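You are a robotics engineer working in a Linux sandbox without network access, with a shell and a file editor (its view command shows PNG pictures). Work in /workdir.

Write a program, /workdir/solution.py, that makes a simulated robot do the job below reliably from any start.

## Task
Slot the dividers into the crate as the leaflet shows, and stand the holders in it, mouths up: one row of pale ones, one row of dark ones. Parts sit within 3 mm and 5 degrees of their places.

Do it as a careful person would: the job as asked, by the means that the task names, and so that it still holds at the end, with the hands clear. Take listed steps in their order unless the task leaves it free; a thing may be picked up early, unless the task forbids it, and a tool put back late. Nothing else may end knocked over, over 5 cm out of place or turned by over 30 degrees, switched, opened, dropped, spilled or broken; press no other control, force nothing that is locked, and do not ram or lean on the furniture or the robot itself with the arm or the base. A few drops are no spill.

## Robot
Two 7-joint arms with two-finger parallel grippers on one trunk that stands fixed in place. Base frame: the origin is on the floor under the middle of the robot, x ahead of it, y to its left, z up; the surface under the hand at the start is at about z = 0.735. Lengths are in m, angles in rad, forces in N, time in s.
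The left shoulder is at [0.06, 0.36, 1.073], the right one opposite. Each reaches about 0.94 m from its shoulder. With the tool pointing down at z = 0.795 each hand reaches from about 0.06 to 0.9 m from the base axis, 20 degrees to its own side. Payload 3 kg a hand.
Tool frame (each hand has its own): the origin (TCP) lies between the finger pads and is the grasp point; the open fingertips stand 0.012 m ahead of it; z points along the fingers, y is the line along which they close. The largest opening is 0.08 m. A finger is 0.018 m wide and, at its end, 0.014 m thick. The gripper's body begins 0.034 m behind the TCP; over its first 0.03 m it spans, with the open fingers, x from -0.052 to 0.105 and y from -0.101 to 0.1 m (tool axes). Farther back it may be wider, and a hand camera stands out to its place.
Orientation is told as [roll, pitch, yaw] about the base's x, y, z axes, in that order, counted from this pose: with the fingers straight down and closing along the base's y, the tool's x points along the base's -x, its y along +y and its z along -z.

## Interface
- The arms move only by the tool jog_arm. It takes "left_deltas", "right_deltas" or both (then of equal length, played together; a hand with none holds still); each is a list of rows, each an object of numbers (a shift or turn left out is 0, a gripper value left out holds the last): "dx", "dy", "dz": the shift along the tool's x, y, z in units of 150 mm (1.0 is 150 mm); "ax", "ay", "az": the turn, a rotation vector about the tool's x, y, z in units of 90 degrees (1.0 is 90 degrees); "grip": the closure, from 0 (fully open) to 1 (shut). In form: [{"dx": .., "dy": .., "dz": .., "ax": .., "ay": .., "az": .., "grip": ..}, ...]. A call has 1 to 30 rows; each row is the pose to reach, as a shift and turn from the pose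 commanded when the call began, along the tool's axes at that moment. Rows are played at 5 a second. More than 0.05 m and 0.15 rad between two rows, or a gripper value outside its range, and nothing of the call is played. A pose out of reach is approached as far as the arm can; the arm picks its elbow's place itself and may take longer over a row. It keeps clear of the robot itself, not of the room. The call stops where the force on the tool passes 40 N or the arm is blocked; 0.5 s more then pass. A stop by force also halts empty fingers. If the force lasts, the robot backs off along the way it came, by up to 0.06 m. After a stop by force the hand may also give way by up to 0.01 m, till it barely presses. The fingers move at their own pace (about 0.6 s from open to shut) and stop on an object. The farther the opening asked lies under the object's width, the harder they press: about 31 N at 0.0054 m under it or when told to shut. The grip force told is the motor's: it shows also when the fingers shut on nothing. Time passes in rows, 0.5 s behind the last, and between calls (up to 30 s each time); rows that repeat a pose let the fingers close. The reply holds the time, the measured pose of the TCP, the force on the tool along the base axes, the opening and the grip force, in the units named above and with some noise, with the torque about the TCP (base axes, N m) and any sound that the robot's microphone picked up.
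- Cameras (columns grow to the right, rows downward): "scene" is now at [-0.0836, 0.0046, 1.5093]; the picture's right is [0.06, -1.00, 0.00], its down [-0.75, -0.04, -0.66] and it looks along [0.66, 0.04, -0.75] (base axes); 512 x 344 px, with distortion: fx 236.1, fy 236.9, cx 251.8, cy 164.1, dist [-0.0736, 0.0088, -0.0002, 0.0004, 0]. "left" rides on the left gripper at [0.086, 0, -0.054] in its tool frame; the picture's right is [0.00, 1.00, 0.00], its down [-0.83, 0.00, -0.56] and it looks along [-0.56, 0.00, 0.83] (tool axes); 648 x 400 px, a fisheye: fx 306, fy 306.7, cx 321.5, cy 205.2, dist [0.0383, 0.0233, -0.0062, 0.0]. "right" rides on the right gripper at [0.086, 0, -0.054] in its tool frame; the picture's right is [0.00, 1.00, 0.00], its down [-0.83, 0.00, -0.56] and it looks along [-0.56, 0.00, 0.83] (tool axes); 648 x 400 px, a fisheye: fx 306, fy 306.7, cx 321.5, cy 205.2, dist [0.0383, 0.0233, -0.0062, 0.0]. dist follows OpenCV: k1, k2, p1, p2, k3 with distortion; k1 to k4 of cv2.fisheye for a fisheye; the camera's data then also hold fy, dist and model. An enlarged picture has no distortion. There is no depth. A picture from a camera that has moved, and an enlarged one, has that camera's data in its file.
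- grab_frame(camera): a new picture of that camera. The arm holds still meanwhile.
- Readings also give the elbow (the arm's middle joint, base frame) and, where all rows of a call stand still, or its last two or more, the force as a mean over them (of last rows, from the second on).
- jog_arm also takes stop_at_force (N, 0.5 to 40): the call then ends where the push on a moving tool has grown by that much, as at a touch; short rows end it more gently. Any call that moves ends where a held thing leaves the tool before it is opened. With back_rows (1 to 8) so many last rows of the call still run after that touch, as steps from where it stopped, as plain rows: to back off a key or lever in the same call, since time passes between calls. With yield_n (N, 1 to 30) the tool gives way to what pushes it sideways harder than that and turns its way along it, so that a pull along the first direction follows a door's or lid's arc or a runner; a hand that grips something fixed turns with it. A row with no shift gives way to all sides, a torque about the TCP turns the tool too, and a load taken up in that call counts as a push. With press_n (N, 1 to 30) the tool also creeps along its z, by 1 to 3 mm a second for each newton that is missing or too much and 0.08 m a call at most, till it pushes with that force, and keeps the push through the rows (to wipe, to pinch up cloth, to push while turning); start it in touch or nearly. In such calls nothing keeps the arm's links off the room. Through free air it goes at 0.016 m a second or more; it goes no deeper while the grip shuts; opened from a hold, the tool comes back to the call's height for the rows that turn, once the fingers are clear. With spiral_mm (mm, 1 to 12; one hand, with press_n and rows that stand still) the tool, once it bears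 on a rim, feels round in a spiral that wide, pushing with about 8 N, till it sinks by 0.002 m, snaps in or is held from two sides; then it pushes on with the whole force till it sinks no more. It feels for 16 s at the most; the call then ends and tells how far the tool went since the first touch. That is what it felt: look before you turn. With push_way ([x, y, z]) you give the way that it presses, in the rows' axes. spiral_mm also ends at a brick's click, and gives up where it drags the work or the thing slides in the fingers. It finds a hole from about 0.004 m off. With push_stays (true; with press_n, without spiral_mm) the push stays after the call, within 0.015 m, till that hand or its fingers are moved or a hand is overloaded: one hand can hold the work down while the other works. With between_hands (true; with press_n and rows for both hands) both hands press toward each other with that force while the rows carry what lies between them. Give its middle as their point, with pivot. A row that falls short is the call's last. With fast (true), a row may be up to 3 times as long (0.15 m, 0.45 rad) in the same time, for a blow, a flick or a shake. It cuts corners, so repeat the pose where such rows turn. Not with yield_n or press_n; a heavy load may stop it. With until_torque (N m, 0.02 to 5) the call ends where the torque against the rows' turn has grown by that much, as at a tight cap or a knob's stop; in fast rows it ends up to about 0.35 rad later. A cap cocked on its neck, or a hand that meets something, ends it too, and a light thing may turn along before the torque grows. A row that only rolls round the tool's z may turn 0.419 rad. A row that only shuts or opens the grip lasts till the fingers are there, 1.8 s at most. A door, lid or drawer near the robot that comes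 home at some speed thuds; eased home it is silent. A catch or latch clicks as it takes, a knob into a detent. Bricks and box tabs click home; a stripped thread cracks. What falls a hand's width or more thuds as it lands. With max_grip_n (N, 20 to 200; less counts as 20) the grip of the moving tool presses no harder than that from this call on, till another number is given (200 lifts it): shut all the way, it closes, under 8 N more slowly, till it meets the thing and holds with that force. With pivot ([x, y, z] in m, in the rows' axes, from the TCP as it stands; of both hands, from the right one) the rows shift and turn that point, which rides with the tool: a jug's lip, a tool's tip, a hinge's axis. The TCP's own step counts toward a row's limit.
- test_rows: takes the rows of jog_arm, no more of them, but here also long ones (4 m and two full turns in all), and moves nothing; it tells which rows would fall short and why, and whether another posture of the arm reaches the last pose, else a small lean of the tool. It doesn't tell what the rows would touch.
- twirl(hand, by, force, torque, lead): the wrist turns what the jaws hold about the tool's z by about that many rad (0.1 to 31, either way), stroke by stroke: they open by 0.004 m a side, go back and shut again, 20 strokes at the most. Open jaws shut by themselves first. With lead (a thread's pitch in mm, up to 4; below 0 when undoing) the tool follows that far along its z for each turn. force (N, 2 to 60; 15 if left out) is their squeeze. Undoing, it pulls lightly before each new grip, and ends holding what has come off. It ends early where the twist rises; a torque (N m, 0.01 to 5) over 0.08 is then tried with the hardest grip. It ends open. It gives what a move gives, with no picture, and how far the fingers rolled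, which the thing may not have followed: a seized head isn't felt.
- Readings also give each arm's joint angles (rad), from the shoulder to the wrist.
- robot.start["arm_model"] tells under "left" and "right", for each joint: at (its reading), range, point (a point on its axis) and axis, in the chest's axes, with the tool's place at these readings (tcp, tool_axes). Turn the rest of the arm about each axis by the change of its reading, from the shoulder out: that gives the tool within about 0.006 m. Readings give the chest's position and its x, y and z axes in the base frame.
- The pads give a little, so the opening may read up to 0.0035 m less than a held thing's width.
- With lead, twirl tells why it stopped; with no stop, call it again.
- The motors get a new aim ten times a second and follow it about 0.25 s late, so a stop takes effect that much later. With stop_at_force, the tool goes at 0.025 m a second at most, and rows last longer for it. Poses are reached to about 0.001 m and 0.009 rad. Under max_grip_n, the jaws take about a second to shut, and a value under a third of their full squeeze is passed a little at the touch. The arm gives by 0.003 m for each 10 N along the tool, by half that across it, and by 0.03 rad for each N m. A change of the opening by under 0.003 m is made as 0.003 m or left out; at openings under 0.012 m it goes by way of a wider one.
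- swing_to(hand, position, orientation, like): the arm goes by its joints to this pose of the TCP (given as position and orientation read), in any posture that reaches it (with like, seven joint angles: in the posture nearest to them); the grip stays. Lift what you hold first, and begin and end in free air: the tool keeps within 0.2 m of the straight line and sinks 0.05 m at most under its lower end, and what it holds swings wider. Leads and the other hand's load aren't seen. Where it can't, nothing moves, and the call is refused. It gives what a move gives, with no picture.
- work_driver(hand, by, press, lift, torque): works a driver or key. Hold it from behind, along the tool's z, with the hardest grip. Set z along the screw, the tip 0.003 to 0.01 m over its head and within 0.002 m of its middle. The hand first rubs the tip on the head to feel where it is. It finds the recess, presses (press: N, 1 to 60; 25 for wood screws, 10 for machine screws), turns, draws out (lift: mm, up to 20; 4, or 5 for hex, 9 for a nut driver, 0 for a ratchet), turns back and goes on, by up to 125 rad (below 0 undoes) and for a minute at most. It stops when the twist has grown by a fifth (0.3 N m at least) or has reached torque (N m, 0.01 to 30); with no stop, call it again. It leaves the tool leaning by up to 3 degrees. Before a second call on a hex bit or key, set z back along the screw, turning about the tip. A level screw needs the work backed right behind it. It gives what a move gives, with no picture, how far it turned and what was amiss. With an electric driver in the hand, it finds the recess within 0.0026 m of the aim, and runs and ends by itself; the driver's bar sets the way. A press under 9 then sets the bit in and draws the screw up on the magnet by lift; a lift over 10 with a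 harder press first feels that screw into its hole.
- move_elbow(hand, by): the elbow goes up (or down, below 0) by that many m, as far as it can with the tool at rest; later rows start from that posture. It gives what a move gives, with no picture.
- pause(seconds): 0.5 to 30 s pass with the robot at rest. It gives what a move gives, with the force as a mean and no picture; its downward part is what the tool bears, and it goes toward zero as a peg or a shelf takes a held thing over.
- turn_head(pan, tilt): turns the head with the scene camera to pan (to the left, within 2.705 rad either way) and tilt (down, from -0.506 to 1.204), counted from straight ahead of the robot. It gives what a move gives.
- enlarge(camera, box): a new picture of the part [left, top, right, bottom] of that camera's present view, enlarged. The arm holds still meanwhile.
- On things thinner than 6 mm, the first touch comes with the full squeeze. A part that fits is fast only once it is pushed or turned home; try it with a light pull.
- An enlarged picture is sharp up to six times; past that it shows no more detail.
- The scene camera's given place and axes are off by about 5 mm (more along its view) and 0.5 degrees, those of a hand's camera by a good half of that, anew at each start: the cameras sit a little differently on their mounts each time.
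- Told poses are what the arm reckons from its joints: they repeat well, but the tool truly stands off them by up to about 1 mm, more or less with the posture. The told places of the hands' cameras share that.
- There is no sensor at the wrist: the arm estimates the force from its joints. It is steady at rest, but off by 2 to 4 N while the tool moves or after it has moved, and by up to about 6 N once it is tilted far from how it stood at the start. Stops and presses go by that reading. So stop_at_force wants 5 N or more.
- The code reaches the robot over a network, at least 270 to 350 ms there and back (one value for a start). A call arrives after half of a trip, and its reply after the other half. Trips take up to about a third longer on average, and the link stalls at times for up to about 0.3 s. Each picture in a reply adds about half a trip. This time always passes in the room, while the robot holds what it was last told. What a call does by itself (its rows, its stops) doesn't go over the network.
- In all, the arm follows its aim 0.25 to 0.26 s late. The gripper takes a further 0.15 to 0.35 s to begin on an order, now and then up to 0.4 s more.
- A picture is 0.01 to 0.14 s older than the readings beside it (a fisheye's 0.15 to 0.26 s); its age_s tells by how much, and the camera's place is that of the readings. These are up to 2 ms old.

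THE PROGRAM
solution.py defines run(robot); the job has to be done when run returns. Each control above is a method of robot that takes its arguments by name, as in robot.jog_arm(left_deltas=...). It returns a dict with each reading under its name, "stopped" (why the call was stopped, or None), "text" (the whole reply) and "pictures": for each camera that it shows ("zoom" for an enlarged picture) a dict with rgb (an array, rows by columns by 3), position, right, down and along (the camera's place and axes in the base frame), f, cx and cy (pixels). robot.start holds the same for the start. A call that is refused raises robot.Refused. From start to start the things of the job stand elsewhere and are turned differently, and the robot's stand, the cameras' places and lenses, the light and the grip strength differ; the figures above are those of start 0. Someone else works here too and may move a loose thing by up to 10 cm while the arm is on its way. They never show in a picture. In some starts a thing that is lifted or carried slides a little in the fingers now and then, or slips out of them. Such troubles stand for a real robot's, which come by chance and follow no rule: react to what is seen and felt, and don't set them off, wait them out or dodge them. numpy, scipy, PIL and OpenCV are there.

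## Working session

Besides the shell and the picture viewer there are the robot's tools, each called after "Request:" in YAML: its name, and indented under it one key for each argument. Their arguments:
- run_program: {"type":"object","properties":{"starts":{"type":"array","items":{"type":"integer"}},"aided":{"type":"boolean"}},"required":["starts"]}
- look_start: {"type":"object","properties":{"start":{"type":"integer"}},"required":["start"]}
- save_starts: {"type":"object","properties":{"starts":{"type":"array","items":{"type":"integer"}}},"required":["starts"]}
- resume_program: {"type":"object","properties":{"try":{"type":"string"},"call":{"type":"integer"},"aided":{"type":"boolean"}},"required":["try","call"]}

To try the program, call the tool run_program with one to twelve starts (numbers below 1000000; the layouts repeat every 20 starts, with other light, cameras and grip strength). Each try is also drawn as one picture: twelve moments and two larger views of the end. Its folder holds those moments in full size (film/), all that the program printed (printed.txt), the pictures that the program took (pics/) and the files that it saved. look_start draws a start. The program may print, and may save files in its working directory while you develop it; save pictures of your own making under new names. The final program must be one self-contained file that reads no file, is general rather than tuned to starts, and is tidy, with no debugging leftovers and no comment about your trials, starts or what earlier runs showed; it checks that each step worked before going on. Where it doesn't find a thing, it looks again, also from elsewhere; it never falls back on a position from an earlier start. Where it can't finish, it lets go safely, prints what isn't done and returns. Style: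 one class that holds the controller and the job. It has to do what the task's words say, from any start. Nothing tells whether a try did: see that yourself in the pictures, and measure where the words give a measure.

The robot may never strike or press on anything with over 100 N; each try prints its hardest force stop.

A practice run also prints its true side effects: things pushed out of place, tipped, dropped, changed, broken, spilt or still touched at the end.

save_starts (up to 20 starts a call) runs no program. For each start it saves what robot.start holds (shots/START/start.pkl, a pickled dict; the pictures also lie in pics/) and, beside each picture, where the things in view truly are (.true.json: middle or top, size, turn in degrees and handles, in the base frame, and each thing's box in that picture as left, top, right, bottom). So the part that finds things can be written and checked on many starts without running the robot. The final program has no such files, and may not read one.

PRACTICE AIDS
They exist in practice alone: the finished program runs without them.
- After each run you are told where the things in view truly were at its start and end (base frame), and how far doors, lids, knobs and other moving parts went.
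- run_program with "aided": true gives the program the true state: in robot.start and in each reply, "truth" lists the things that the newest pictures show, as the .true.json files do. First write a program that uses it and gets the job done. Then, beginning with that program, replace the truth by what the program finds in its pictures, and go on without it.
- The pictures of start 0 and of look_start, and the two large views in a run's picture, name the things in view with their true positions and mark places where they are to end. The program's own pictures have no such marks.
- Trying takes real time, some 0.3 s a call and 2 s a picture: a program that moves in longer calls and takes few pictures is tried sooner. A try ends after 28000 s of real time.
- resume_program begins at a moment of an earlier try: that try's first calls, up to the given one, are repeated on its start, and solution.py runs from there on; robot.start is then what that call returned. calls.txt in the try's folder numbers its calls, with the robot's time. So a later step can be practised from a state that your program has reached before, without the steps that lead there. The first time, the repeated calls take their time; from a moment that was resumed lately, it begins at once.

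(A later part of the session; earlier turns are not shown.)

```bash
cd /workdir; ls; wc -l src/*.py; cat build.sh show.sh; for s in 1 4 8 10 14 17; do echo "== $s"; grep -E "DRILL|DROP|plan|fallen|standing|lost|TEXT" runs/013_start$s/printed.txt | cut -c1-160 | head -30; done
```

```text
build.sh
cal.pkl
cam.py
cap.py
dev.py
mont.py
pics
replay.py
runs
shots
show.sh
solution.py
src
start0
t1.py
t10.py
t11.py
t12.py
t13.py
t14.py
t15.py
t16.py
t17.py
t2.py
t3.py
t4.py
t5.py
t6.py
t7.py
t8.py
t9.py
tmp
  305 src/a_geom.py
  317 src/b_vision.py
  975 src/c_job.py
   44 src/y_drill.py
   11 src/y_slide.py
   64 src/z_harness.py
 1716 total
#!/bin/bash
cd /workdir; cat src/a_geom.py src/b_vision.py src/c_job.py src/z_harness.py $(for x in "$@"; do echo src/y_$x.py; done) > solution.py; python3 -c "import solution"
#!/bin/bash
# show.sh run from to [pattern-to-drop]
awk -v a=$2 -v b=$3 '{ if (match($0,/^ *\[[0-9]+/)) { n=substr($0,RSTART,RLENGTH); gsub(/[^0-9]/,"",n); cur=n+0 } if (cur>=a && cur<=b) print }' runs/$1*/printed.txt | grep -v '^ *$' | grep -vE "${4:-ZZZ}" | sed -E 's/ s0\.[0-9]+( b[0-9]+)? err/ err/; s/stopped in row ([0-9]+) \([a-z]+ hand\): the forc[e]?( on the tool changed by as much as was asked)?/stop\1/; s/ e\[[^]]*\]//g; s/, /,/g; s/ [0-9]+s\]/]/; s/(load [a-z]+)\([^ ]+ [^ ]+ [^ ]+/\1(/; s/(0\.[0-9][0-9])[0-9][0-9] /\1 /g;' | cut -c1-${W:-150}
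== 1
[37 96s] plan long(0.386,0.100,0.772 y89.9 l0.0 s0.78 err 0.8,-0.3,0.0 -0.1d t0) left 1.1100 m[0.0, 0.0, 49.0] 0.0060 0 
   [46] TEXT ['heard: thud']
[47 118s] DROP 0.1229
[47 118s] lost long(0.382,0.101,0.896 y-89.9 l0.2 s0.78 err -31.8,-1.5,141.5 -13.9d t91) 0.0000
[69 170s] fallen long(0.415,0.102,0.754 y103.5 l91.2 s0.78 err 0.7,-1.0,-0.1 -0.5d t91) fit[s0.82 n1440 e[0.1, 0.2, 0.1, 6.2, 0.9, 1.8]]
[69 170s] DRILL 0 long no plan
[71 205s] plan short(0.590,-0.206,0.772 y-0.1 l0.0 s0.70 err 0.3,-1.3,0.0 -0.1d t0) right 1.2979 m[-20.0, 0.0, 49.0] 0.0060 0 
[81 226s] DROP 0.0665
[81 226s] lost short(0.589,-0.203,0.839 y-0.2 l0.2 s0.70 err -4.1,25.1,74.7 -0.2d t90) 0.0000
[102 274s] fallen short(0.593,-0.228,0.765 y-0.2 l90.4 s0.70 err -0.2,-0.2,0.6 -0.2d t90) fit[s0.78 n729 e[0.2, 0.3, 0.1, 9.3, 2.6, 3.7]]
[104 309s] DRILL 1 short no plan
[105 309s] plan short(0.590,-0.151,0.772 y-0.1 l0.0 s0.74 err 0.1,-1.2,0.0 -0.1d t0) right 1.3436 m[-20.0, 0.0, 49.0] 0.0060 0 
[115 331s] DROP 0.1438
[115 331s] lost short(0.587,-0.150,0.916 y-0.2 l0.2 s0.74 err -2.0,-0.4,144.3 -0.2d t0) 0.0000
[126 341s] standing short(0.589,-0.151,0.772 y-0.2 l0.0 s0.74 err -0.5,-1.1,0.0 -0.2d t0)
[128 353s] plan short(0.589,-0.151,0.772 y-0.2 l0.0 s0.74 err -0.5,-1.1,0.0 -0.2d t0) right 1.3414 m[-20.0, 0.0, 49.0] 0.0060 0 
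   [136] TEXT ['stopped in row 11 (right hand): the held thing left the tool']
[137 374s] lost short(0.562,-0.027,0.910 y7.7 l0.4 s0.74 err 2.2,61.7,172.2 -0.3d t90) 0.0000
[148 384s] standing short(0.619,0.124,0.772 y102.0 l0.0 s0.87 err 58.6,213.4,34.0 -86.0d t90)
[150 397s] plan short(0.593,-0.264,0.772 y-0.1 l0.0 s0.73 err 2.9,-3.4,0.0 -0.1d t4) right 2.7448 m[-45.0, 0.0, 49.0] 0.0060 0 
[180 443s] DRILL 2 short ok
[182 449s] plan pale(0.383,0.415,0.794 y34.6 l0.0 s0.86 err 1.2,-0.4,0.0 -0.4d t0) left 1.0125 m[0.0, -31.4, 100.5] 0.0050 0.0000 
   [190] TEXT ['heard: thud']
[191 468s] DROP 0.0901
[191 468s] lost pale(0.387,0.413,0.884 y124.8 l0.4 s0.86 err 1.2,-1.4,90.0 -0.2d t0) 0.0000
[202 477s] standing pale(0.387,0.414,0.794 y34.5 l0.0 s0.88 err 1.0,0.3,0.0 -0.5d t0)
[204 488s] plan pale(0.387,0.414,0.794 y34.5 l0.0 s0.86 err 1.0,0.3,0.0 -0.5d t0) left 1.0134 m[0.0, -31.4, 100.5] 0.0050 0.0000 
[229 531s] DRILL 3 pale ok
[231 535s] plan dark(0.385,-0.222,0.794 y43.2 l0.0 s0.81 err -0.3,-1.6,0.0 0.2d t0) right 1.0344 m[0.0, -31.4, 100.5] 0.0050 0.0000 
   [239] TEXT ['heard: thud']
== 4
[37 94s] plan long(0.385,0.100,0.772 y90.0 l0.0 s0.78 err -0.4,-0.3,0.0 0.0d t0) left 1.1344 m[0.0, 0.0, 49.0] 0.0060 0 
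[47 115s] DROP 0.0658
[47 115s] lost long(0.385,0.098,0.838 y-90.1 l0.0 s0.78 err -1.0,-1.1,66.4 -0.1d t2) 0.0000
[58 126s] standing long(0.387,0.098,0.772 y90.0 l0.0 s0.75 err 0.6,-0.7,0.0 0.0d t2)
[60 140s] plan long(0.387,0.098,0.772 y90.0 l0.0 s0.78 err 0.6,-0.7,0.0 0.0d t2) left 1.1365 m[0.0, 0.0, 49.0] 0.0060 0 
[90 186s] DRILL 0 long ok
[92 192s] plan short(0.590,-0.151,0.772 y-0.0 l0.0 s0.72 err -0.1,-0.5,0.0 -0.0d t0) right 2.5906 m[-20.0, 0.0, 49.0] 0.0060 0 
[102 214s] DROP 0.0728
[102 214s] lost short(0.590,-0.148,0.844 y0.0 l0.1 s0.72 err 0.4,57.3,72.3 0.0d t0) 0.0000
   [105] TEXT ['left hand out of reach, approached as far as the arm can: row 1']
[114 226s] standing short(0.707,0.017,0.772 y105.0 l0.0 s0.78 err 120.7,139.7,17.0 -75.0d t49)
[116 239s] plan short(0.590,-0.206,0.772 y-0.0 l0.0 s0.69 err -0.4,-0.6,0.0 -0.0d t0) right 3.0253 m[-20.0, 0.0, 49.0] 0.0060 0 
[151 294s] DRILL 1 short ok
[152 294s] plan short(0.590,-0.261,0.772 y-0.0 l0.0 s0.73 err -0.2,-0.6,0.0 -0.0d t0) right 3.1625 m[-20.0, 0.0, 49.0] 0.0060 0 
[163 320s] DROP 0.0865
[163 320s] lost short(0.589,-0.262,0.859 y180.0 l0.4 s0.73 err -0.4,0.6,94.7 -14.0d t90) 0.0000
[184 369s] fallen short(0.586,-0.123,0.754 y0.1 l49.2 s0.73 err -0.2,-0.5,-0.5 0.1d t49) fit[s0.72 n655 e[0.3, 0.2, 0.3, 4.1, 4.7, 2.9]]
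[184 369s] DRILL 2 short no plan
[186 404s] plan pale(0.429,0.374,0.794 y78.4 l0.0 s0.78 err -0.2,-0.5,0.0 0.4d t0) left 1.0316 m[0.0, -31.4, 100.5] 0.0050 0.0000 
   [194] TEXT ['heard: thud']
[195 422s] DROP 0.1187
[195 422s] lost pale(0.426,0.376,0.913 y-11.5 l0.1 s0.78 err -0.5,0.6,119.4 -0.5d t0) 0.0000
[206 430s] standing pale(0.427,0.375,0.794 y78.8 l0.0 s0.78 err -0.1,0.0,0.0 -0.2d t0)
[208 441s] plan pale(0.427,0.375,0.794 y78.8 l0.0 s0.78 err -0.1,0.0,0.0 -0.2d t0) left 1.0313 m[0.0, -31.4, 100.5] 0.0050 0.0000 
[233 483s] DRILL 3 pale ok
[235 487s] plan dark(0.404,-0.111,0.794 y87.8 l0.0 s0.74 err 0.2,-0.2,0.0 -0.2d t0) right 1.0621 m[0.0, -31.4, 100.5] 0.0050 0.0000 
   [243] TEXT ['heard: thud']
[244 506s] DROP 0.1097
[244 506s] lost dark(0.406,-0.108,0.904 y-92.2 l0.2 s0.74 err 0.5,0.5,109.7 -0.2d t0) 0.0000
[255 516s] standing dark(0.406,-0.108,0.794 y88.1 l0.0 s0.76 err 0.0,-0.4,-0.0 0.1d t0)
== 8
[37 95s] plan long(0.435,0.001,0.772 y90.2 l0.0 s0.76 err 0.4,0.7,0.0 0.2d t0) right 1.3464 m[0.0, 0.0, 49.0] 0.0060 0 
[47 117s] DROP 0.0675
[47 117s] lost long(0.435,-0.002,0.840 y90.1 l0.2 s0.76 err 1.4,0.9,67.8 0.1d t4) 0.0000
[58 128s] standing long(0.432,-0.002,0.772 y90.1 l0.0 s0.65 err -1.7,1.0,0.0 0.1d t4)
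[60 142s] plan long(0.432,-0.002,0.772 y90.1 l0.0 s0.76 err -1.7,1.0,0.0 0.1d t4) right 1.3396 m[0.0, 0.0, 49.0] 0.0060 0 
[90 190s] DRILL 0 long ok
[91 190s] plan short(0.641,-0.249,0.772 y0.1 l0.0 s0.75 err 0.6,1.0,0.0 0.1d t0) right 2.5953 m[-20.0, 0.0, 49.0] 0.0060 0 
   [100] TEXT ['heard: thud']
[101 212s] DROP 0.1103
[101 212s] lost short(0.643,-0.252,0.883 y0.0 l0.3 s0.75 err 13.1,-17.0,119.2 39.0d t77) 0.0000
[112 222s] standing short(0.689,-0.100,0.772 y81.9 l0.0 s0.85 err 58.5,134.5,8.0 -59.1d t77)
[114 240s] plan pale(0.498,-0.326,0.794 y7.8 l0.0 s0.80 err 0.9,0.8,0.0 -0.2d t0) right 1.6384 m[0.0, -31.4, 100.5] 0.0050 0.0000 goal
[131 262s] standing pale(0.452,-0.245,0.794 y11.4 l0.0 s0.84 err 1.2,0.7,0.0 0.4d t0)
[133 275s] plan short(0.642,-0.359,0.772 y0.2 l0.0 s0.69 err 1.7,0.7,0.0 0.2d t0) right 2.8440 m[-45.0, 0.0, 49.0] 0.0060 0 
[163 320s] DRILL 1 short ok
[164 320s] plan short(0.643,-0.307,0.772 y0.2 l0.0 s0.64 err 3.3,-1.1,0.0 0.2d t4) right 2.8818 m[-45.0, 0.0, 49.0] 0.0060 0 
   [173] TEXT ['heard: thud']
[174 342s] DROP 0.1274
[174 342s] lost short(0.644,-0.304,0.900 y0.1 l0.1 s0.64 err 6.5,1.9,128.0 0.1d t4) 0.0000
[185 352s] standing short(0.641,-0.307,0.772 y0.2 l0.0 s0.66 err 2.5,-1.0,0.0 0.2d t4)
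[187 364s] plan short(0.641,-0.307,0.772 y0.2 l0.0 s0.64 err 2.5,-1.0,0.0 0.2d t4) right 2.8767 m[-45.0, 0.0, 49.0] 0.0060 0 
[217 410s] DRILL 2 short ok
[218 410s] plan pale(0.452,-0.245,0.794 y11.3 l0.0 s0.80 err 0.8,0.9,0.0 0.3d t0) right 1.0583 m[0.0, -31.4, 100.5] 0.0050 0.0000 
   [226] TEXT ['heard: thud']
[227 432s] DROP 0.1300
[227 432s] lost pale(0.456,-0.245,0.925 y-78.5 l0.1 s0.80 err 0.3,0.9,130.8 0.5d t0) 0.0000
[238 442s] standing pale(0.457,-0.246,0.794 y11.4 l0.0 s0.85 err 1.3,-0.3,0.0 0.4d t0)
[240 453s] plan pale(0.457,-0.246,0.794 y11.4 l0.0 s0.80 err 1.3,-0.3,0.0 0.4d t0) right 1.0603 m[0.0, -31.4, 100.5] 0.0050 0.0000 
[261 492s] DRILL 3 pale ok
[263 496s] plan dark(0.444,0.497,0.794 y88.0 l0.0 s0.73 err -0.0,2.1,0.0 -0.0d t0) left 1.0450 m[0.0, -31.4, 100.5] 0.0050 0.0000 
== 10
[65 191s] fallen pale(0.334,-0.290,0.795 y-148.7 l0.5 s0.00 err -93.6,175.0,0.7 -28.7d t0) fit[s0.73 n774 e[0.2, 0.2, 0.3, 3.0, 3.4, 4.7]]
   [87] TEXT ['right hand out of reach, approached as far as the arm can: row 1']
   [99] TEXT ['right hand out of reach, approached as far as the arm can: row 1']
   [110] TEXT ['right hand out of reach, approached as far as the arm can: row 1']
[131 560s] fallen dark(0.428,-0.465,0.795 y59.8 l0.2 s0.00 err 92.9,-174.4,0.7 28.8d t0) fit[s0.67 n983 e[0.1, 0.1, 0.2, 2.5, 2.7, 3.4]]
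   [142] TEXT ['right hand out of reach, approached as far as the arm can: row 1']
   [156] TEXT ['right hand out of reach, approached as far as the arm can: row 1']
   [176] TEXT ['right hand out of reach, approached as far as the arm can: row 1']
   [186] TEXT ['left hand out of reach, approached as far as the arm can: row 1']
[208 990s] standing dark(0.442,0.437,0.794 y49.1 l0.0 s0.75 err -0.5,0.3,0.0 0.1d t0)
[208 990s] DRILL 0 long no plan
[210 996s] plan short(0.540,-0.353,0.772 y-0.2 l0.0 s0.51 err 0.5,6.7,0.0 -0.2d t0) right 1.2078 m[-20.0, 0.0, 49.0] 0.0060 0 
[220 1016s] DROP 0.0961
[220 1016s] lost short(0.537,-0.354,0.868 y-0.4 l0.1 s0.51 err -3.0,-49.5,95.9 -0.4d t0) 0.0000
   [242] TEXT ['right hand out of reach, approached as far as the arm can: row 1']
   [253] TEXT ['right hand out of reach, approached as far as the arm can: row 1']
[265 1192s] standing long(0.335,0.001,0.772 y90.1 l0.0 s0.72 err -0.5,0.8,0.0 0.1d t0)
== 14
[37 98s] plan long(0.385,0.100,0.772 y90.0 l0.0 s0.78 err 0.3,0.4,0.0 0.0d t0) left 1.1045 m[0.0, 0.0, 49.0] 0.0060 0 
[47 120s] DROP 0.0941
[47 120s] lost long(0.386,0.101,0.866 y-90.1 l0.0 s0.78 err 2.1,-1.0,93.9 -0.1d t4) 0.0000
[58 131s] standing long(0.382,0.102,0.772 y90.0 l0.0 s0.73 err -1.7,0.4,0.0 0.0d t4)
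[60 145s] plan long(0.382,0.102,0.772 y90.0 l0.0 s0.78 err -1.7,0.4,0.0 0.0d t4) left 1.1008 m[0.0, 0.0, 49.0] 0.0060 0 
[90 193s] DRILL 0 long ok
[92 199s] plan short(0.590,-0.260,0.772 y0.0 l0.0 s0.73 err 0.4,-0.3,0.0 0.0d t0) right 2.8189 m[-45.0, 0.0, 49.0] 0.0060 0 
   [101] TEXT ['heard: thud']
[102 221s] DROP 0.1101
[102 221s] lost short(0.594,-0.256,0.882 y0.1 l0.2 s0.73 err 0.6,10.1,99.4 0.1d t15) 0.0000
[123 269s] fallen short(0.592,-0.266,0.783 y0.0 l15.7 s0.73 err -0.5,0.5,0.1 0.0d t15) fit[s0.76 n691 e[0.3, 0.2, 0.2, 5.0, 4.4, 2.2]]
[125 304s] plan short(0.592,-0.266,0.783 y0.0 l15.7 s0.73 err -0.5,0.5,0.1 0.0d t15) right 3.4315 m[-45.0, 0.0, 49.0] 0.0060 0 
[152 354s] DRILL 1 short ok
[153 354s] plan short(0.590,-0.150,0.772 y-0.0 l0.0 s0.70 err -0.3,-0.1,0.0 -0.0d t0) right 3.1058 m[-20.0, 0.0, 49.0] 0.0060 0 
[163 376s] DROP 0.0744
[163 376s] lost short(0.588,-0.146,0.847 y-180.0 l0.1 s0.70 err 0.5,10.7,63.6 0.0d t16) 0.0000
   [184] TEXT ['right hand out of reach, approached as far as the arm can: row 1']
[185 429s] fallen short(0.588,-0.156,0.783 y0.0 l16.1 s0.70 err -0.5,0.8,0.0 0.0d t16) fit[s0.77 n632 e[0.2, 0.2, 0.3, 4.7, 4.7, 2.3]]
[187 464s] plan short(0.588,-0.156,0.783 y0.0 l16.1 s0.70 err -0.5,0.8,0.0 0.0d t16) right 3.5671 m[-20.0, 0.0, 49.0] 0.0060 0 
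[219 522s] DRILL 2 short ok
[221 528s] plan pale(0.364,0.330,0.794 y11.8 l0.0 s0.73 err 0.2,0.7,0.0 -0.2d t0) left 1.0363 m[0.0, -31.4, 100.5] 0.0050 0.0000 
[230 548s] DROP 0.0643
[230 548s] lost pale(0.364,0.328,0.858 y11.5 l0.2 s0.73 err 1.3,0.6,64.2 0.5d t0) 0.0000
[241 558s] standing pale(0.363,0.328,0.794 y11.8 l0.0 s0.78 err 0.4,0.5,0.0 0.8d t0)
[243 569s] plan pale(0.363,0.328,0.794 y11.8 l0.0 s0.73 err 0.4,0.5,0.0 0.8d t0) left 1.0364 m[0.0, -31.4, 100.5] 0.0050 0.0000 
[268 614s] DRILL 3 pale ok
[269 614s] plan dark(0.416,0.446,0.794 y24.3 l0.0 s0.77 err 0.0,0.6,0.0 0.3d t0) left 1.0331 m[0.0, -31.4, 100.5] 0.0050 0.0000 
   [277] TEXT ['heard: thud']
[278 636s] DROP 0.1254
[278 636s] lost dark(0.418,0.444,0.920 y23.7 l0.2 s0.77 err 1.1,0.9,125.5 -0.3d t0) 0.0000
== 17
[37 97s] plan long(0.485,0.050,0.772 y90.0 l0.0 s0.78 err -0.5,-0.4,0.0 -0.0d t0) left 1.5795 m[0.0, 0.0, 49.0] 0.0060 0 
[47 118s] DROP 0.1369
[47 118s] lost long(0.485,0.051,0.909 y-90.3 l0.2 s0.78 err -1.2,-5.3,136.7 -0.3d t3) 0.0000
[58 128s] standing long(0.487,0.056,0.772 y90.1 l0.0 s0.79 err 0.6,-0.3,0.0 0.1d t3)
[60 142s] plan long(0.487,0.056,0.772 y90.1 l0.0 s0.78 err 0.6,-0.3,0.0 0.1d t3) left 1.5749 m[0.0, 0.0, 49.0] 0.0060 0 
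[90 191s] DRILL 0 long ok
[92 197s] plan short(0.689,-0.201,0.772 y-0.0 l0.0 s0.71 err -0.7,-0.9,0.0 -0.0d t0) right 3.3601 m[-20.0, 0.0, 49.0] 0.0060 0 
[102 221s] DROP 0.1017
[102 221s] lost short(0.692,-0.201,0.875 y179.9 l0.1 s0.71 err -7.4,-2.8,110.5 9.9d t90) 0.0000
   [105] TEXT ['left hand out of reach, approached as far as the arm can: row 1']
[114 234s] standing short(0.705,-0.024,0.772 y98.0 l0.0 s0.67 err 6.1,173.8,8.0 -72.0d t90)
[116 247s] plan short(0.688,-0.256,0.772 y-0.0 l0.0 s0.69 err -1.8,-1.0,0.0 -0.0d t0) right 3.4124 m[-20.0, 0.0, 49.0] 0.0060 0 
[147 300s] DRILL 1 short ok
[148 300s] plan short(0.689,-0.311,0.772 y-0.1 l0.0 s0.68 err -0.6,-1.1,0.0 -0.1d t0) right 3.6291 m[-20.0, 0.0, 49.0] 0.0060 0 
   [158] TEXT ['heard: thud']
[159 327s] DROP 0.1169
[159 327s] lost short(0.687,-0.307,0.889 y179.9 l0.2 s0.68 err -13.0,38.2,137.1 -0.1d t122) 0.0000
[180 375s] fallen short(0.700,-0.345,0.751 y0.0 l122.2 s0.68 err -0.4,-0.2,-0.9 0.0d t122) fit[s0.82 n736 e[0.2, 0.2, 0.2, 4.5, 3.6, 3.4]]
[180 375s] DRILL 2 short no plan
   [182] TEXT ['right hand out of reach, approached as far as the arm can: row 1']
[183 412s] plan pale(0.490,0.307,0.794 y14.2 l0.0 s0.79 err -0.1,-0.7,0.0 0.2d t0) left 1.1631 m[0.0, -31.4, 100.5] 0.0050 0.0000 
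   [191] TEXT ['heard: thud']
[192 431s] DROP 0.0857
[192 431s] lost pale(0.489,0.304,0.880 y-75.9 l0.1 s0.79 err 0.6,-0.9,85.7 0.1d t0) 0.0000
[203 440s] standing pale(0.488,0.305,0.794 y14.1 l0.0 s0.81 err -0.3,-0.2,0.0 0.1d t0)
[205 451s] plan pale(0.488,0.305,0.794 y14.1 l0.0 s0.79 err -0.3,-0.2,0.0 0.1d t0) left 1.1620 m[0.0, -31.4, 100.5] 0.0050 0.0000 
[234 498s] DRILL 3 pale ok
[235 498s] plan dark(0.481,0.434,0.794 y33.0 l0.0 s0.74 err -0.3,-0.7,0.0 0.0d t0) left 1.0673 m[0.0, -31.4, 100.5] 0.0050 0.0000 
[244 518s] DROP 0.0951
[244 518s] lost dark(0.485,0.436,0.889 y-57.1 l0.0 s0.74 err 0.7,-1.6,94.8 -0.1d t0) 0.0000
```

```bash
cd /workdir; cat src/a_geom.py
```

```text
"""Slots the dividers into the crate and stands the holders in it.

Things are found by matching their outlines in the pictures, and measured by fitting wire
models to the pictures' edges. Poses are 4 x 4 matrices in the base frame; lengths are in m.
"""
from functools import lru_cache
from itertools import product
from types import SimpleNamespace as Record

import cv2
import numpy as np
from scipy.spatial.transform import Rotation

TABLE = 0.735
CRATE_X, CRATE_Y, CRATE_H = 0.161, 0.085, 0.070      # half length, half width, height
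CRATE_WALL, CRATE_FLOOR = 0.012, 0.008
PITCH, SLOT = 0.076, 0.007                           # spacing of the cells, width of a groove
LONG, SHORT, BOARD_T, BOARD_H = 0.305, 0.153, 0.006, 0.058
RACK_FLOOR = 0.008
MOUTH, FOOT, HOLDER_H = 0.0347, 0.0289, 0.1175       # a holder's half widths and its height
HOLDER_WALL, RIM_SAG = 0.005, 0.0056
TAPER = (MOUTH - FOOT) / HOLDER_H
LEAFLET_X, LEAFLET_Y, LEAFLET_H = 0.21, 0.096, 0.265
MAX_OPENING, FINGERTIP = 0.08, 0.012
GRAZE = 0.004                                        # floors are taken as so much lower: fingertips may touch them
TOOL_DOWN = np.diag([-1.0, 1.0, -1.0])
UP = np.array([0.0, 0.0, 1.0])
NO_SOLIDS = np.zeros((0, 8, 3))


# ---------------------------------------------------------------------------------- geometry

def frame(position=(0, 0, 0), axes=np.eye(3)):
    pose = np.eye(4)
    pose[:3, :3], pose[:3, 3] = axes, position
    return pose


def turn(vector):
    return cv2.Rodrigues(np.array(vector, float))[0]


def upright(x, y, z, yaw=0.0):
    return frame((x, y, z), turn((0, 0, yaw)))


def turned(x, y, z):
    return frame(axes=turn((x, y, z)))


def twist(values):
    """The pose of three shifts and a rotation vector."""
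    return frame(values[:3], turn(values[3:]))


def untwist(pose):
    return np.r_[pose[:3, 3], Rotation.from_matrix(pose[:3, :3]).as_rotvec()]


def inverse(pose):
    return frame(-pose[:3, :3].T @ pose[:3, 3], pose[:3, :3].T)


def carry(pose, points):
    return np.asarray(points, float) @ pose[:3, :3].T + pose[:3, 3]


def heading(pose):
    return np.arctan2(pose[1, 0], pose[0, 0])


def lean(pose):
    return np.arccos(np.clip(pose[2, 2], -1, 1))


def wrap(angle, period=2 * np.pi):
    return (angle + period / 2) % period - period / 2


def block(x, y, z, x_top=None, y_top=None):
    """The eight corners of a box, or of a prism whose top differs from its bottom."""
    levels = ((x, y, z[0]), (x_top or x, y_top or y, z[1]))
    return np.array([(xs[i], ys[j], level) for xs, ys, level in levels
                     for i in (0, 1) for j in (0, 1)], float)


def faces(solids):
    """Outward normals and offsets of the six faces of each eight-cornered solid."""
    quads = solids[:, [[0, 1, 3, 2], [4, 5, 7, 6], [0, 1, 5, 4],
                       [2, 3, 7, 6], [0, 2, 6, 4], [1, 3, 7, 5]]]
    normals = np.cross(quads[:, :, 2] - quads[:, :, 0], quads[:, :, 3] - quads[:, :, 1])
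    normals /= np.linalg.norm(normals, axis=-1, keepdims=True)
    middles = quads.mean(2)
    outward = ((middles - solids.mean(1)[:, None]) * normals).sum(-1)
    normals *= np.sign(outward)[..., None]
    return normals, (normals * middles).sum(-1)


def hidden(points, eye, solids, slack=0.0004):
    """Which points have a solid between them and the eye."""
    result = np.zeros(len(points), bool)
    if not len(solids) or not len(points):
        return result
    rays = eye - points
    for normals, offsets in zip(*faces(solids)):
        room = (offsets - slack)[:, None] - normals @ points.T
        rate = normals @ rays.T
        reach = room / np.where(np.abs(rate) < 1e-9, 1e-9, rate)
        enter = np.where(rate <= -1e-9, reach, 0).max(0)
        leave = np.where(rate > -1e-9, reach, 1).min(0)
        result |= np.maximum(enter, 0) < np.minimum(leave, 1)
    return result


def distances(points, solids):
    """For each point a lower bound of how far it stays outside the solids, 0.2 at the most."""
    near = ((solids.min(1) < points.max(0) + 0.1) & (solids.max(1) > points.min(0) - 0.1)).all(1)
    result = np.full(len(points), 0.2)
    for normals, offsets in zip(*faces(solids[near])):
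        result = np.minimum(result, (normals @ points.T - offsets[:, None]).max(0))
    return result


def skin(solids, step):
    """Points all over the faces of the solids."""
    points = []
    for corners in solids:
        counts = [int(np.linalg.norm(corners[k] - corners[0]) / step) + 2 for k in (4, 2, 1)]
        grid = np.stack(np.meshgrid(*[np.linspace(0, 1, n) for n in counts]), -1).reshape(-1, 3)
        grid = grid[((grid == 0) | (grid == 1)).any(1)]
        bits = np.array([(k >> 2 & 1, k >> 1 & 1, k & 1) for k in range(8)])
        points.append(np.where(bits, grid[:, None], 1 - grid[:, None]).prod(-1) @ corners)
    return np.vstack(points)


# ------------------------------------------------------------------------------- wire models

def wire_model(lines, solids, hull, step):
    """Samples polylines, given as (corners, is part of the top outline), every `step`."""
    points, ways, spans, top = [], [], [], []
    for corners, is_top in lines:
        corners = np.array(corners, float)
        for a, b in zip(corners[:-1], corners[1:]):
            length = np.linalg.norm(b - a)
            count = max(1, round(length / step))
            points += [a + (b - a) * (k + 0.5) / count for k in range(count)]
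            ways += [(b - a) / length] * count
            spans += [length / count] * count
            top += [is_top] * count
    solids, hull = (np.reshape(boxes, (-1, 8, 3)) for boxes in (solids, hull))
    return Record(points=np.array(points), ways=np.array(ways), spans=np.array(spans),
                  top=np.array(top), solids=solids, hull=hull)


def turned_copies(lines, solids, count):
    """The lines and solids, repeated evenly round the z axis."""
    turns = [upright(0, 0, 0, 2 * np.pi * k / count) for k in range(count)]
    return ([(carry(t, corners), top) for t in turns for corners, top in lines],
            [carry(t, solid) for t in turns for solid in solids])


def crate_model():
    """Origin under the middle, x along the length."""
    x, y, h, floor = CRATE_X, CRATE_Y, CRATE_H, CRATE_FLOOR
    xi, yi, gap = x - CRATE_WALL, y - CRATE_WALL, SLOT / 2 + 0.002
    lines = [([(-x, y, h), (x, y, h), (x, -y, h)], True),
             ([(-x, y, 0), (x, y, 0), (x, -y, 0)], False)]
    lines += [([(x, s * y, 0), (x, s * y, h)], False) for s in (-1, 1)]
    stops = [-xi - gap, -PITCH, 0, PITCH, xi + gap]
    for z in (floor, h):
        lines += [([(a + gap, yi, z), (b - gap, yi, z)], z == h) for a, b in zip(stops, stops[1:])]
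        lines += [([(xi, s * gap, z), (xi, s * yi, z)], z == h) for s in (-1, 1)]
    for side in (-SLOT / 2, SLOT / 2):
        lines += [([(g + side, yi, floor + 0.004), (g + side, yi, h - 0.004)], False)
                  for g in stops[1:-1]]
        lines.append(([(xi, side, floor + 0.004), (xi, side, h - 0.004)], False))
    solids = [block((-x, x), (yi, y), (0, h)), block((xi, x), (-y, y), (0, h)),
              block((0, x), (-y, y), (0, floor)),
              block((x, x + 0.014), (-0.048, 0.048), (h - 0.024, h - 0.008))]
    lines, solids = turned_copies(lines, solids, 2)
    return wire_model(lines, solids, solids, 0.004)


def divider_model(length, slots, slots_up):
    """Origin under the middle, x along the length."""
    x, y, h, gap, bevel = length / 2, BOARD_T / 2, BOARD_H, 0.0033, 0.002
    cut, whole, inner = (h, 0, h - bevel) if slots_up else (0, h, bevel)
    stops = [-x - gap, *slots, x + gap]
    teeth = [(a + gap, b - gap) for a, b in zip(stops, stops[1:])]
    sides = [g + s * gap for g in slots for s in (-1, 1)]
    lines = [([(x, s * y, bevel), (x, s * y, h)], False) for s in (-1, 1)]
    lines.append(([(-x, y, whole), (x, y, whole)], not slots_up))
    lines += [([(a + bevel, y, cut), (b - bevel, y, cut)], slots_up) for a, b in teeth]
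    lines += [([(side, y, h / 2), (side, y, inner)], False) for side in sides]
    crossings = [(x, h), (x, bevel)] + [(side, z) for side in sides[1::2] for z in (inner, h / 2)]
    lines += [([(at, t, z) for t in np.linspace(-0.0022, 0.0022, 5)], z == h) for at, z in crossings]
    lines, _ = turned_copies(lines, [], 2)
    solids = [block((-x, x), (-y, y), sorted((whole, h / 2)))]
    solids += [block(tooth, (-y, y), sorted((h / 2 + 0.01 * (whole - cut), inner))) for tooth in teeth]
    solids += [block((a + bevel, b - bevel), (-y, y), (0, h)) for a, b in teeth]
    return wire_model(lines, solids, [block((-x, x), (-y, y), (0, h))], 0.003)


def half_width(z):
    """Half the outer width of a holder at this height over its foot."""
    return FOOT + TAPER * z


def holder_model():
    """Origin under the middle of the foot, a wall facing along each of x and y."""
    h, low, flat = HOLDER_H, HOLDER_H - RIM_SAG, 0.013
    lines = [([(FOOT, FOOT, 0), (MOUTH, MOUTH, h)], False),
             ([(-FOOT, FOOT, 0), (-0.015, FOOT, 0)], False),
             ([(0.015, FOOT, 0), (FOOT, FOOT, 0)], False),
             ([(-0.012, half_width(0.008), 0.008), (0.012, half_width(0.008), 0.008)], False)]
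    for inset in (0, HOLDER_WALL):
        a, b = MOUTH - inset, half_width(low) - inset
        lines.append(([(-a, a, h), (-flat, b, low), (flat, b, low), (a, a, h)], True))
    w = half_width(low)
    solids = [block((-FOOT, FOOT), (FOOT - HOLDER_WALL, FOOT), (0, low),
                    (-w, w), (w - HOLDER_WALL, w))]
    for s in (-1, 1):
        solids.append(block((s * flat, s * w), (w - HOLDER_WALL, w), (low, h),
                            (s * (MOUTH - 0.003), s * MOUTH), (MOUTH - HOLDER_WALL, MOUTH)))
    lines, solids = turned_copies(lines, solids, 4)
    solids.append(block((-FOOT, FOOT), (-FOOT, FOOT), (0.008, 0.014)))
    hull = [block((-FOOT, FOOT), (-FOOT, FOOT), (0, h), (-MOUTH, MOUTH), (-MOUTH, MOUTH))]
    return wire_model(lines, solids, hull, 0.003)


def leaflet_model():
    """A tent card: origin under its middle, x along the ridge, the printed side toward -y."""
    x, y, h, ridge = LEAFLET_X, LEAFLET_Y, LEAFLET_H, 0.04
    lines = [([(-x, ridge, h), (x, ridge, h)], True), ([(-x, -y, 0), (x, -y, 0)], True)]
    lines += [([(s * x, -y, 0), (s * x, ridge, h)], False) for s in (-1, 1)]
    solids = [block((-x, x), (-y, y), (0, h), (-x, x), (ridge - 0.001, ridge + 0.001))]
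    return wire_model(lines, solids, solids, 0.008)


def rack_model(post):
    """A divider's share of its rack, in the divider's frame; `post` is where the posts stand."""
    solids = [block((-post - 0.022, post + 0.022), (-0.025, 0.025), (-RACK_FLOOR, -GRAZE))]
    solids += [block((x - 0.012, x + 0.012), (y - 0.0055, y + 0.0055), (0, 0.022))
               for x in (-post, post) for y in (-0.0095, 0.0095)]
    return wire_model([], solids, solids, 1)


def pad_model(side):
    """The outline of a finger's dark pad as the hand's camera sees it; origin on its face."""
    x, inner, outer, tip, root = 0.0096, side * 0.0035, side * 0.0087, 0.0082, -0.0058
    corners = [(x, inner, tip), (x, outer, tip), (x, outer, root), (-x, outer, root), (-x, inner, root)]
    return wire_model([(corners, False)], [], [], 0.002)


def hand_solids(opening):
    """Fingers, body, camera and wrist in the tool frame."""
    solids = [block((-0.032, 0.032), (-0.103, 0.103), (-0.110, -0.035)),
              block((-0.053, -0.030), (-0.020, 0.020), (-0.080, -0.036)),
              block((0.068, 0.106), (-0.018, 0.018), (-0.080, -0.036)),
              block((-0.060, 0.075), (-0.100, 0.100), (-0.260, -0.105))]
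    for s in (-1, 1):
        pad = (s * opening / 2, s * (opening / 2 + 0.014))
        root = (s * (opening / 2 + 0.008), s * (opening / 2 + 0.027))
        solids += [block((-0.0095, 0.0095), pad, (-0.010, FINGERTIP)),
                   block((-0.011, 0.011), root, (-0.035, -0.010), None, pad)]
    return np.array(solids)


@lru_cache(None)
def hand_skin(opening):
    solids = hand_solids(opening)
    return np.vstack([skin(solids[:4], 0.015), skin(solids[4:], 0.006)])


def beam(a, b, radius):
    """A square bar from a to b, long enough to cover round ends."""
    way = (b - a) / np.linalg.norm(b - a)
    side = np.cross(way, np.eye(3)[np.abs(way).argmin()])
    side /= np.linalg.norm(side)
    reach = (-radius, np.linalg.norm(b - a) + radius)
    return carry(frame(a, np.c_[side, np.cross(way, side), way]),
                 block((-radius, radius), (-radius, radius), reach))


def middle(model):
    return model.hull.reshape(-1, 3).mean(0)


def joined(model, part, pose):
    """The model with a part fixed to it."""
    return Record(points=np.vstack([model.points, carry(pose, part.points)]),
                  ways=np.vstack([model.ways, part.ways @ pose[:3, :3].T]),
                  spans=np.r_[model.spans, part.spans], top=np.r_[model.top, part.top],
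                  solids=np.vstack([model.solids, carry(pose, part.solids)]),
                  hull=np.vstack([model.hull, carry(pose, part.hull)]))


MODELS = {"crate": crate_model(), "leaflet": leaflet_model(),
          "long": divider_model(LONG, (-PITCH, 0, PITCH), True), "long rack": rack_model(0.110),
          "short": divider_model(SHORT, (0,), False), "short rack": rack_model(0.045),
          "pale": holder_model(), "dark": holder_model()}
PADS = {side: pad_model(side) for side in (-1, 1)}
TABLE_TOP = block((0.1, 1.3), (-1, 1), (TABLE - 0.2, TABLE - GRAZE))
```

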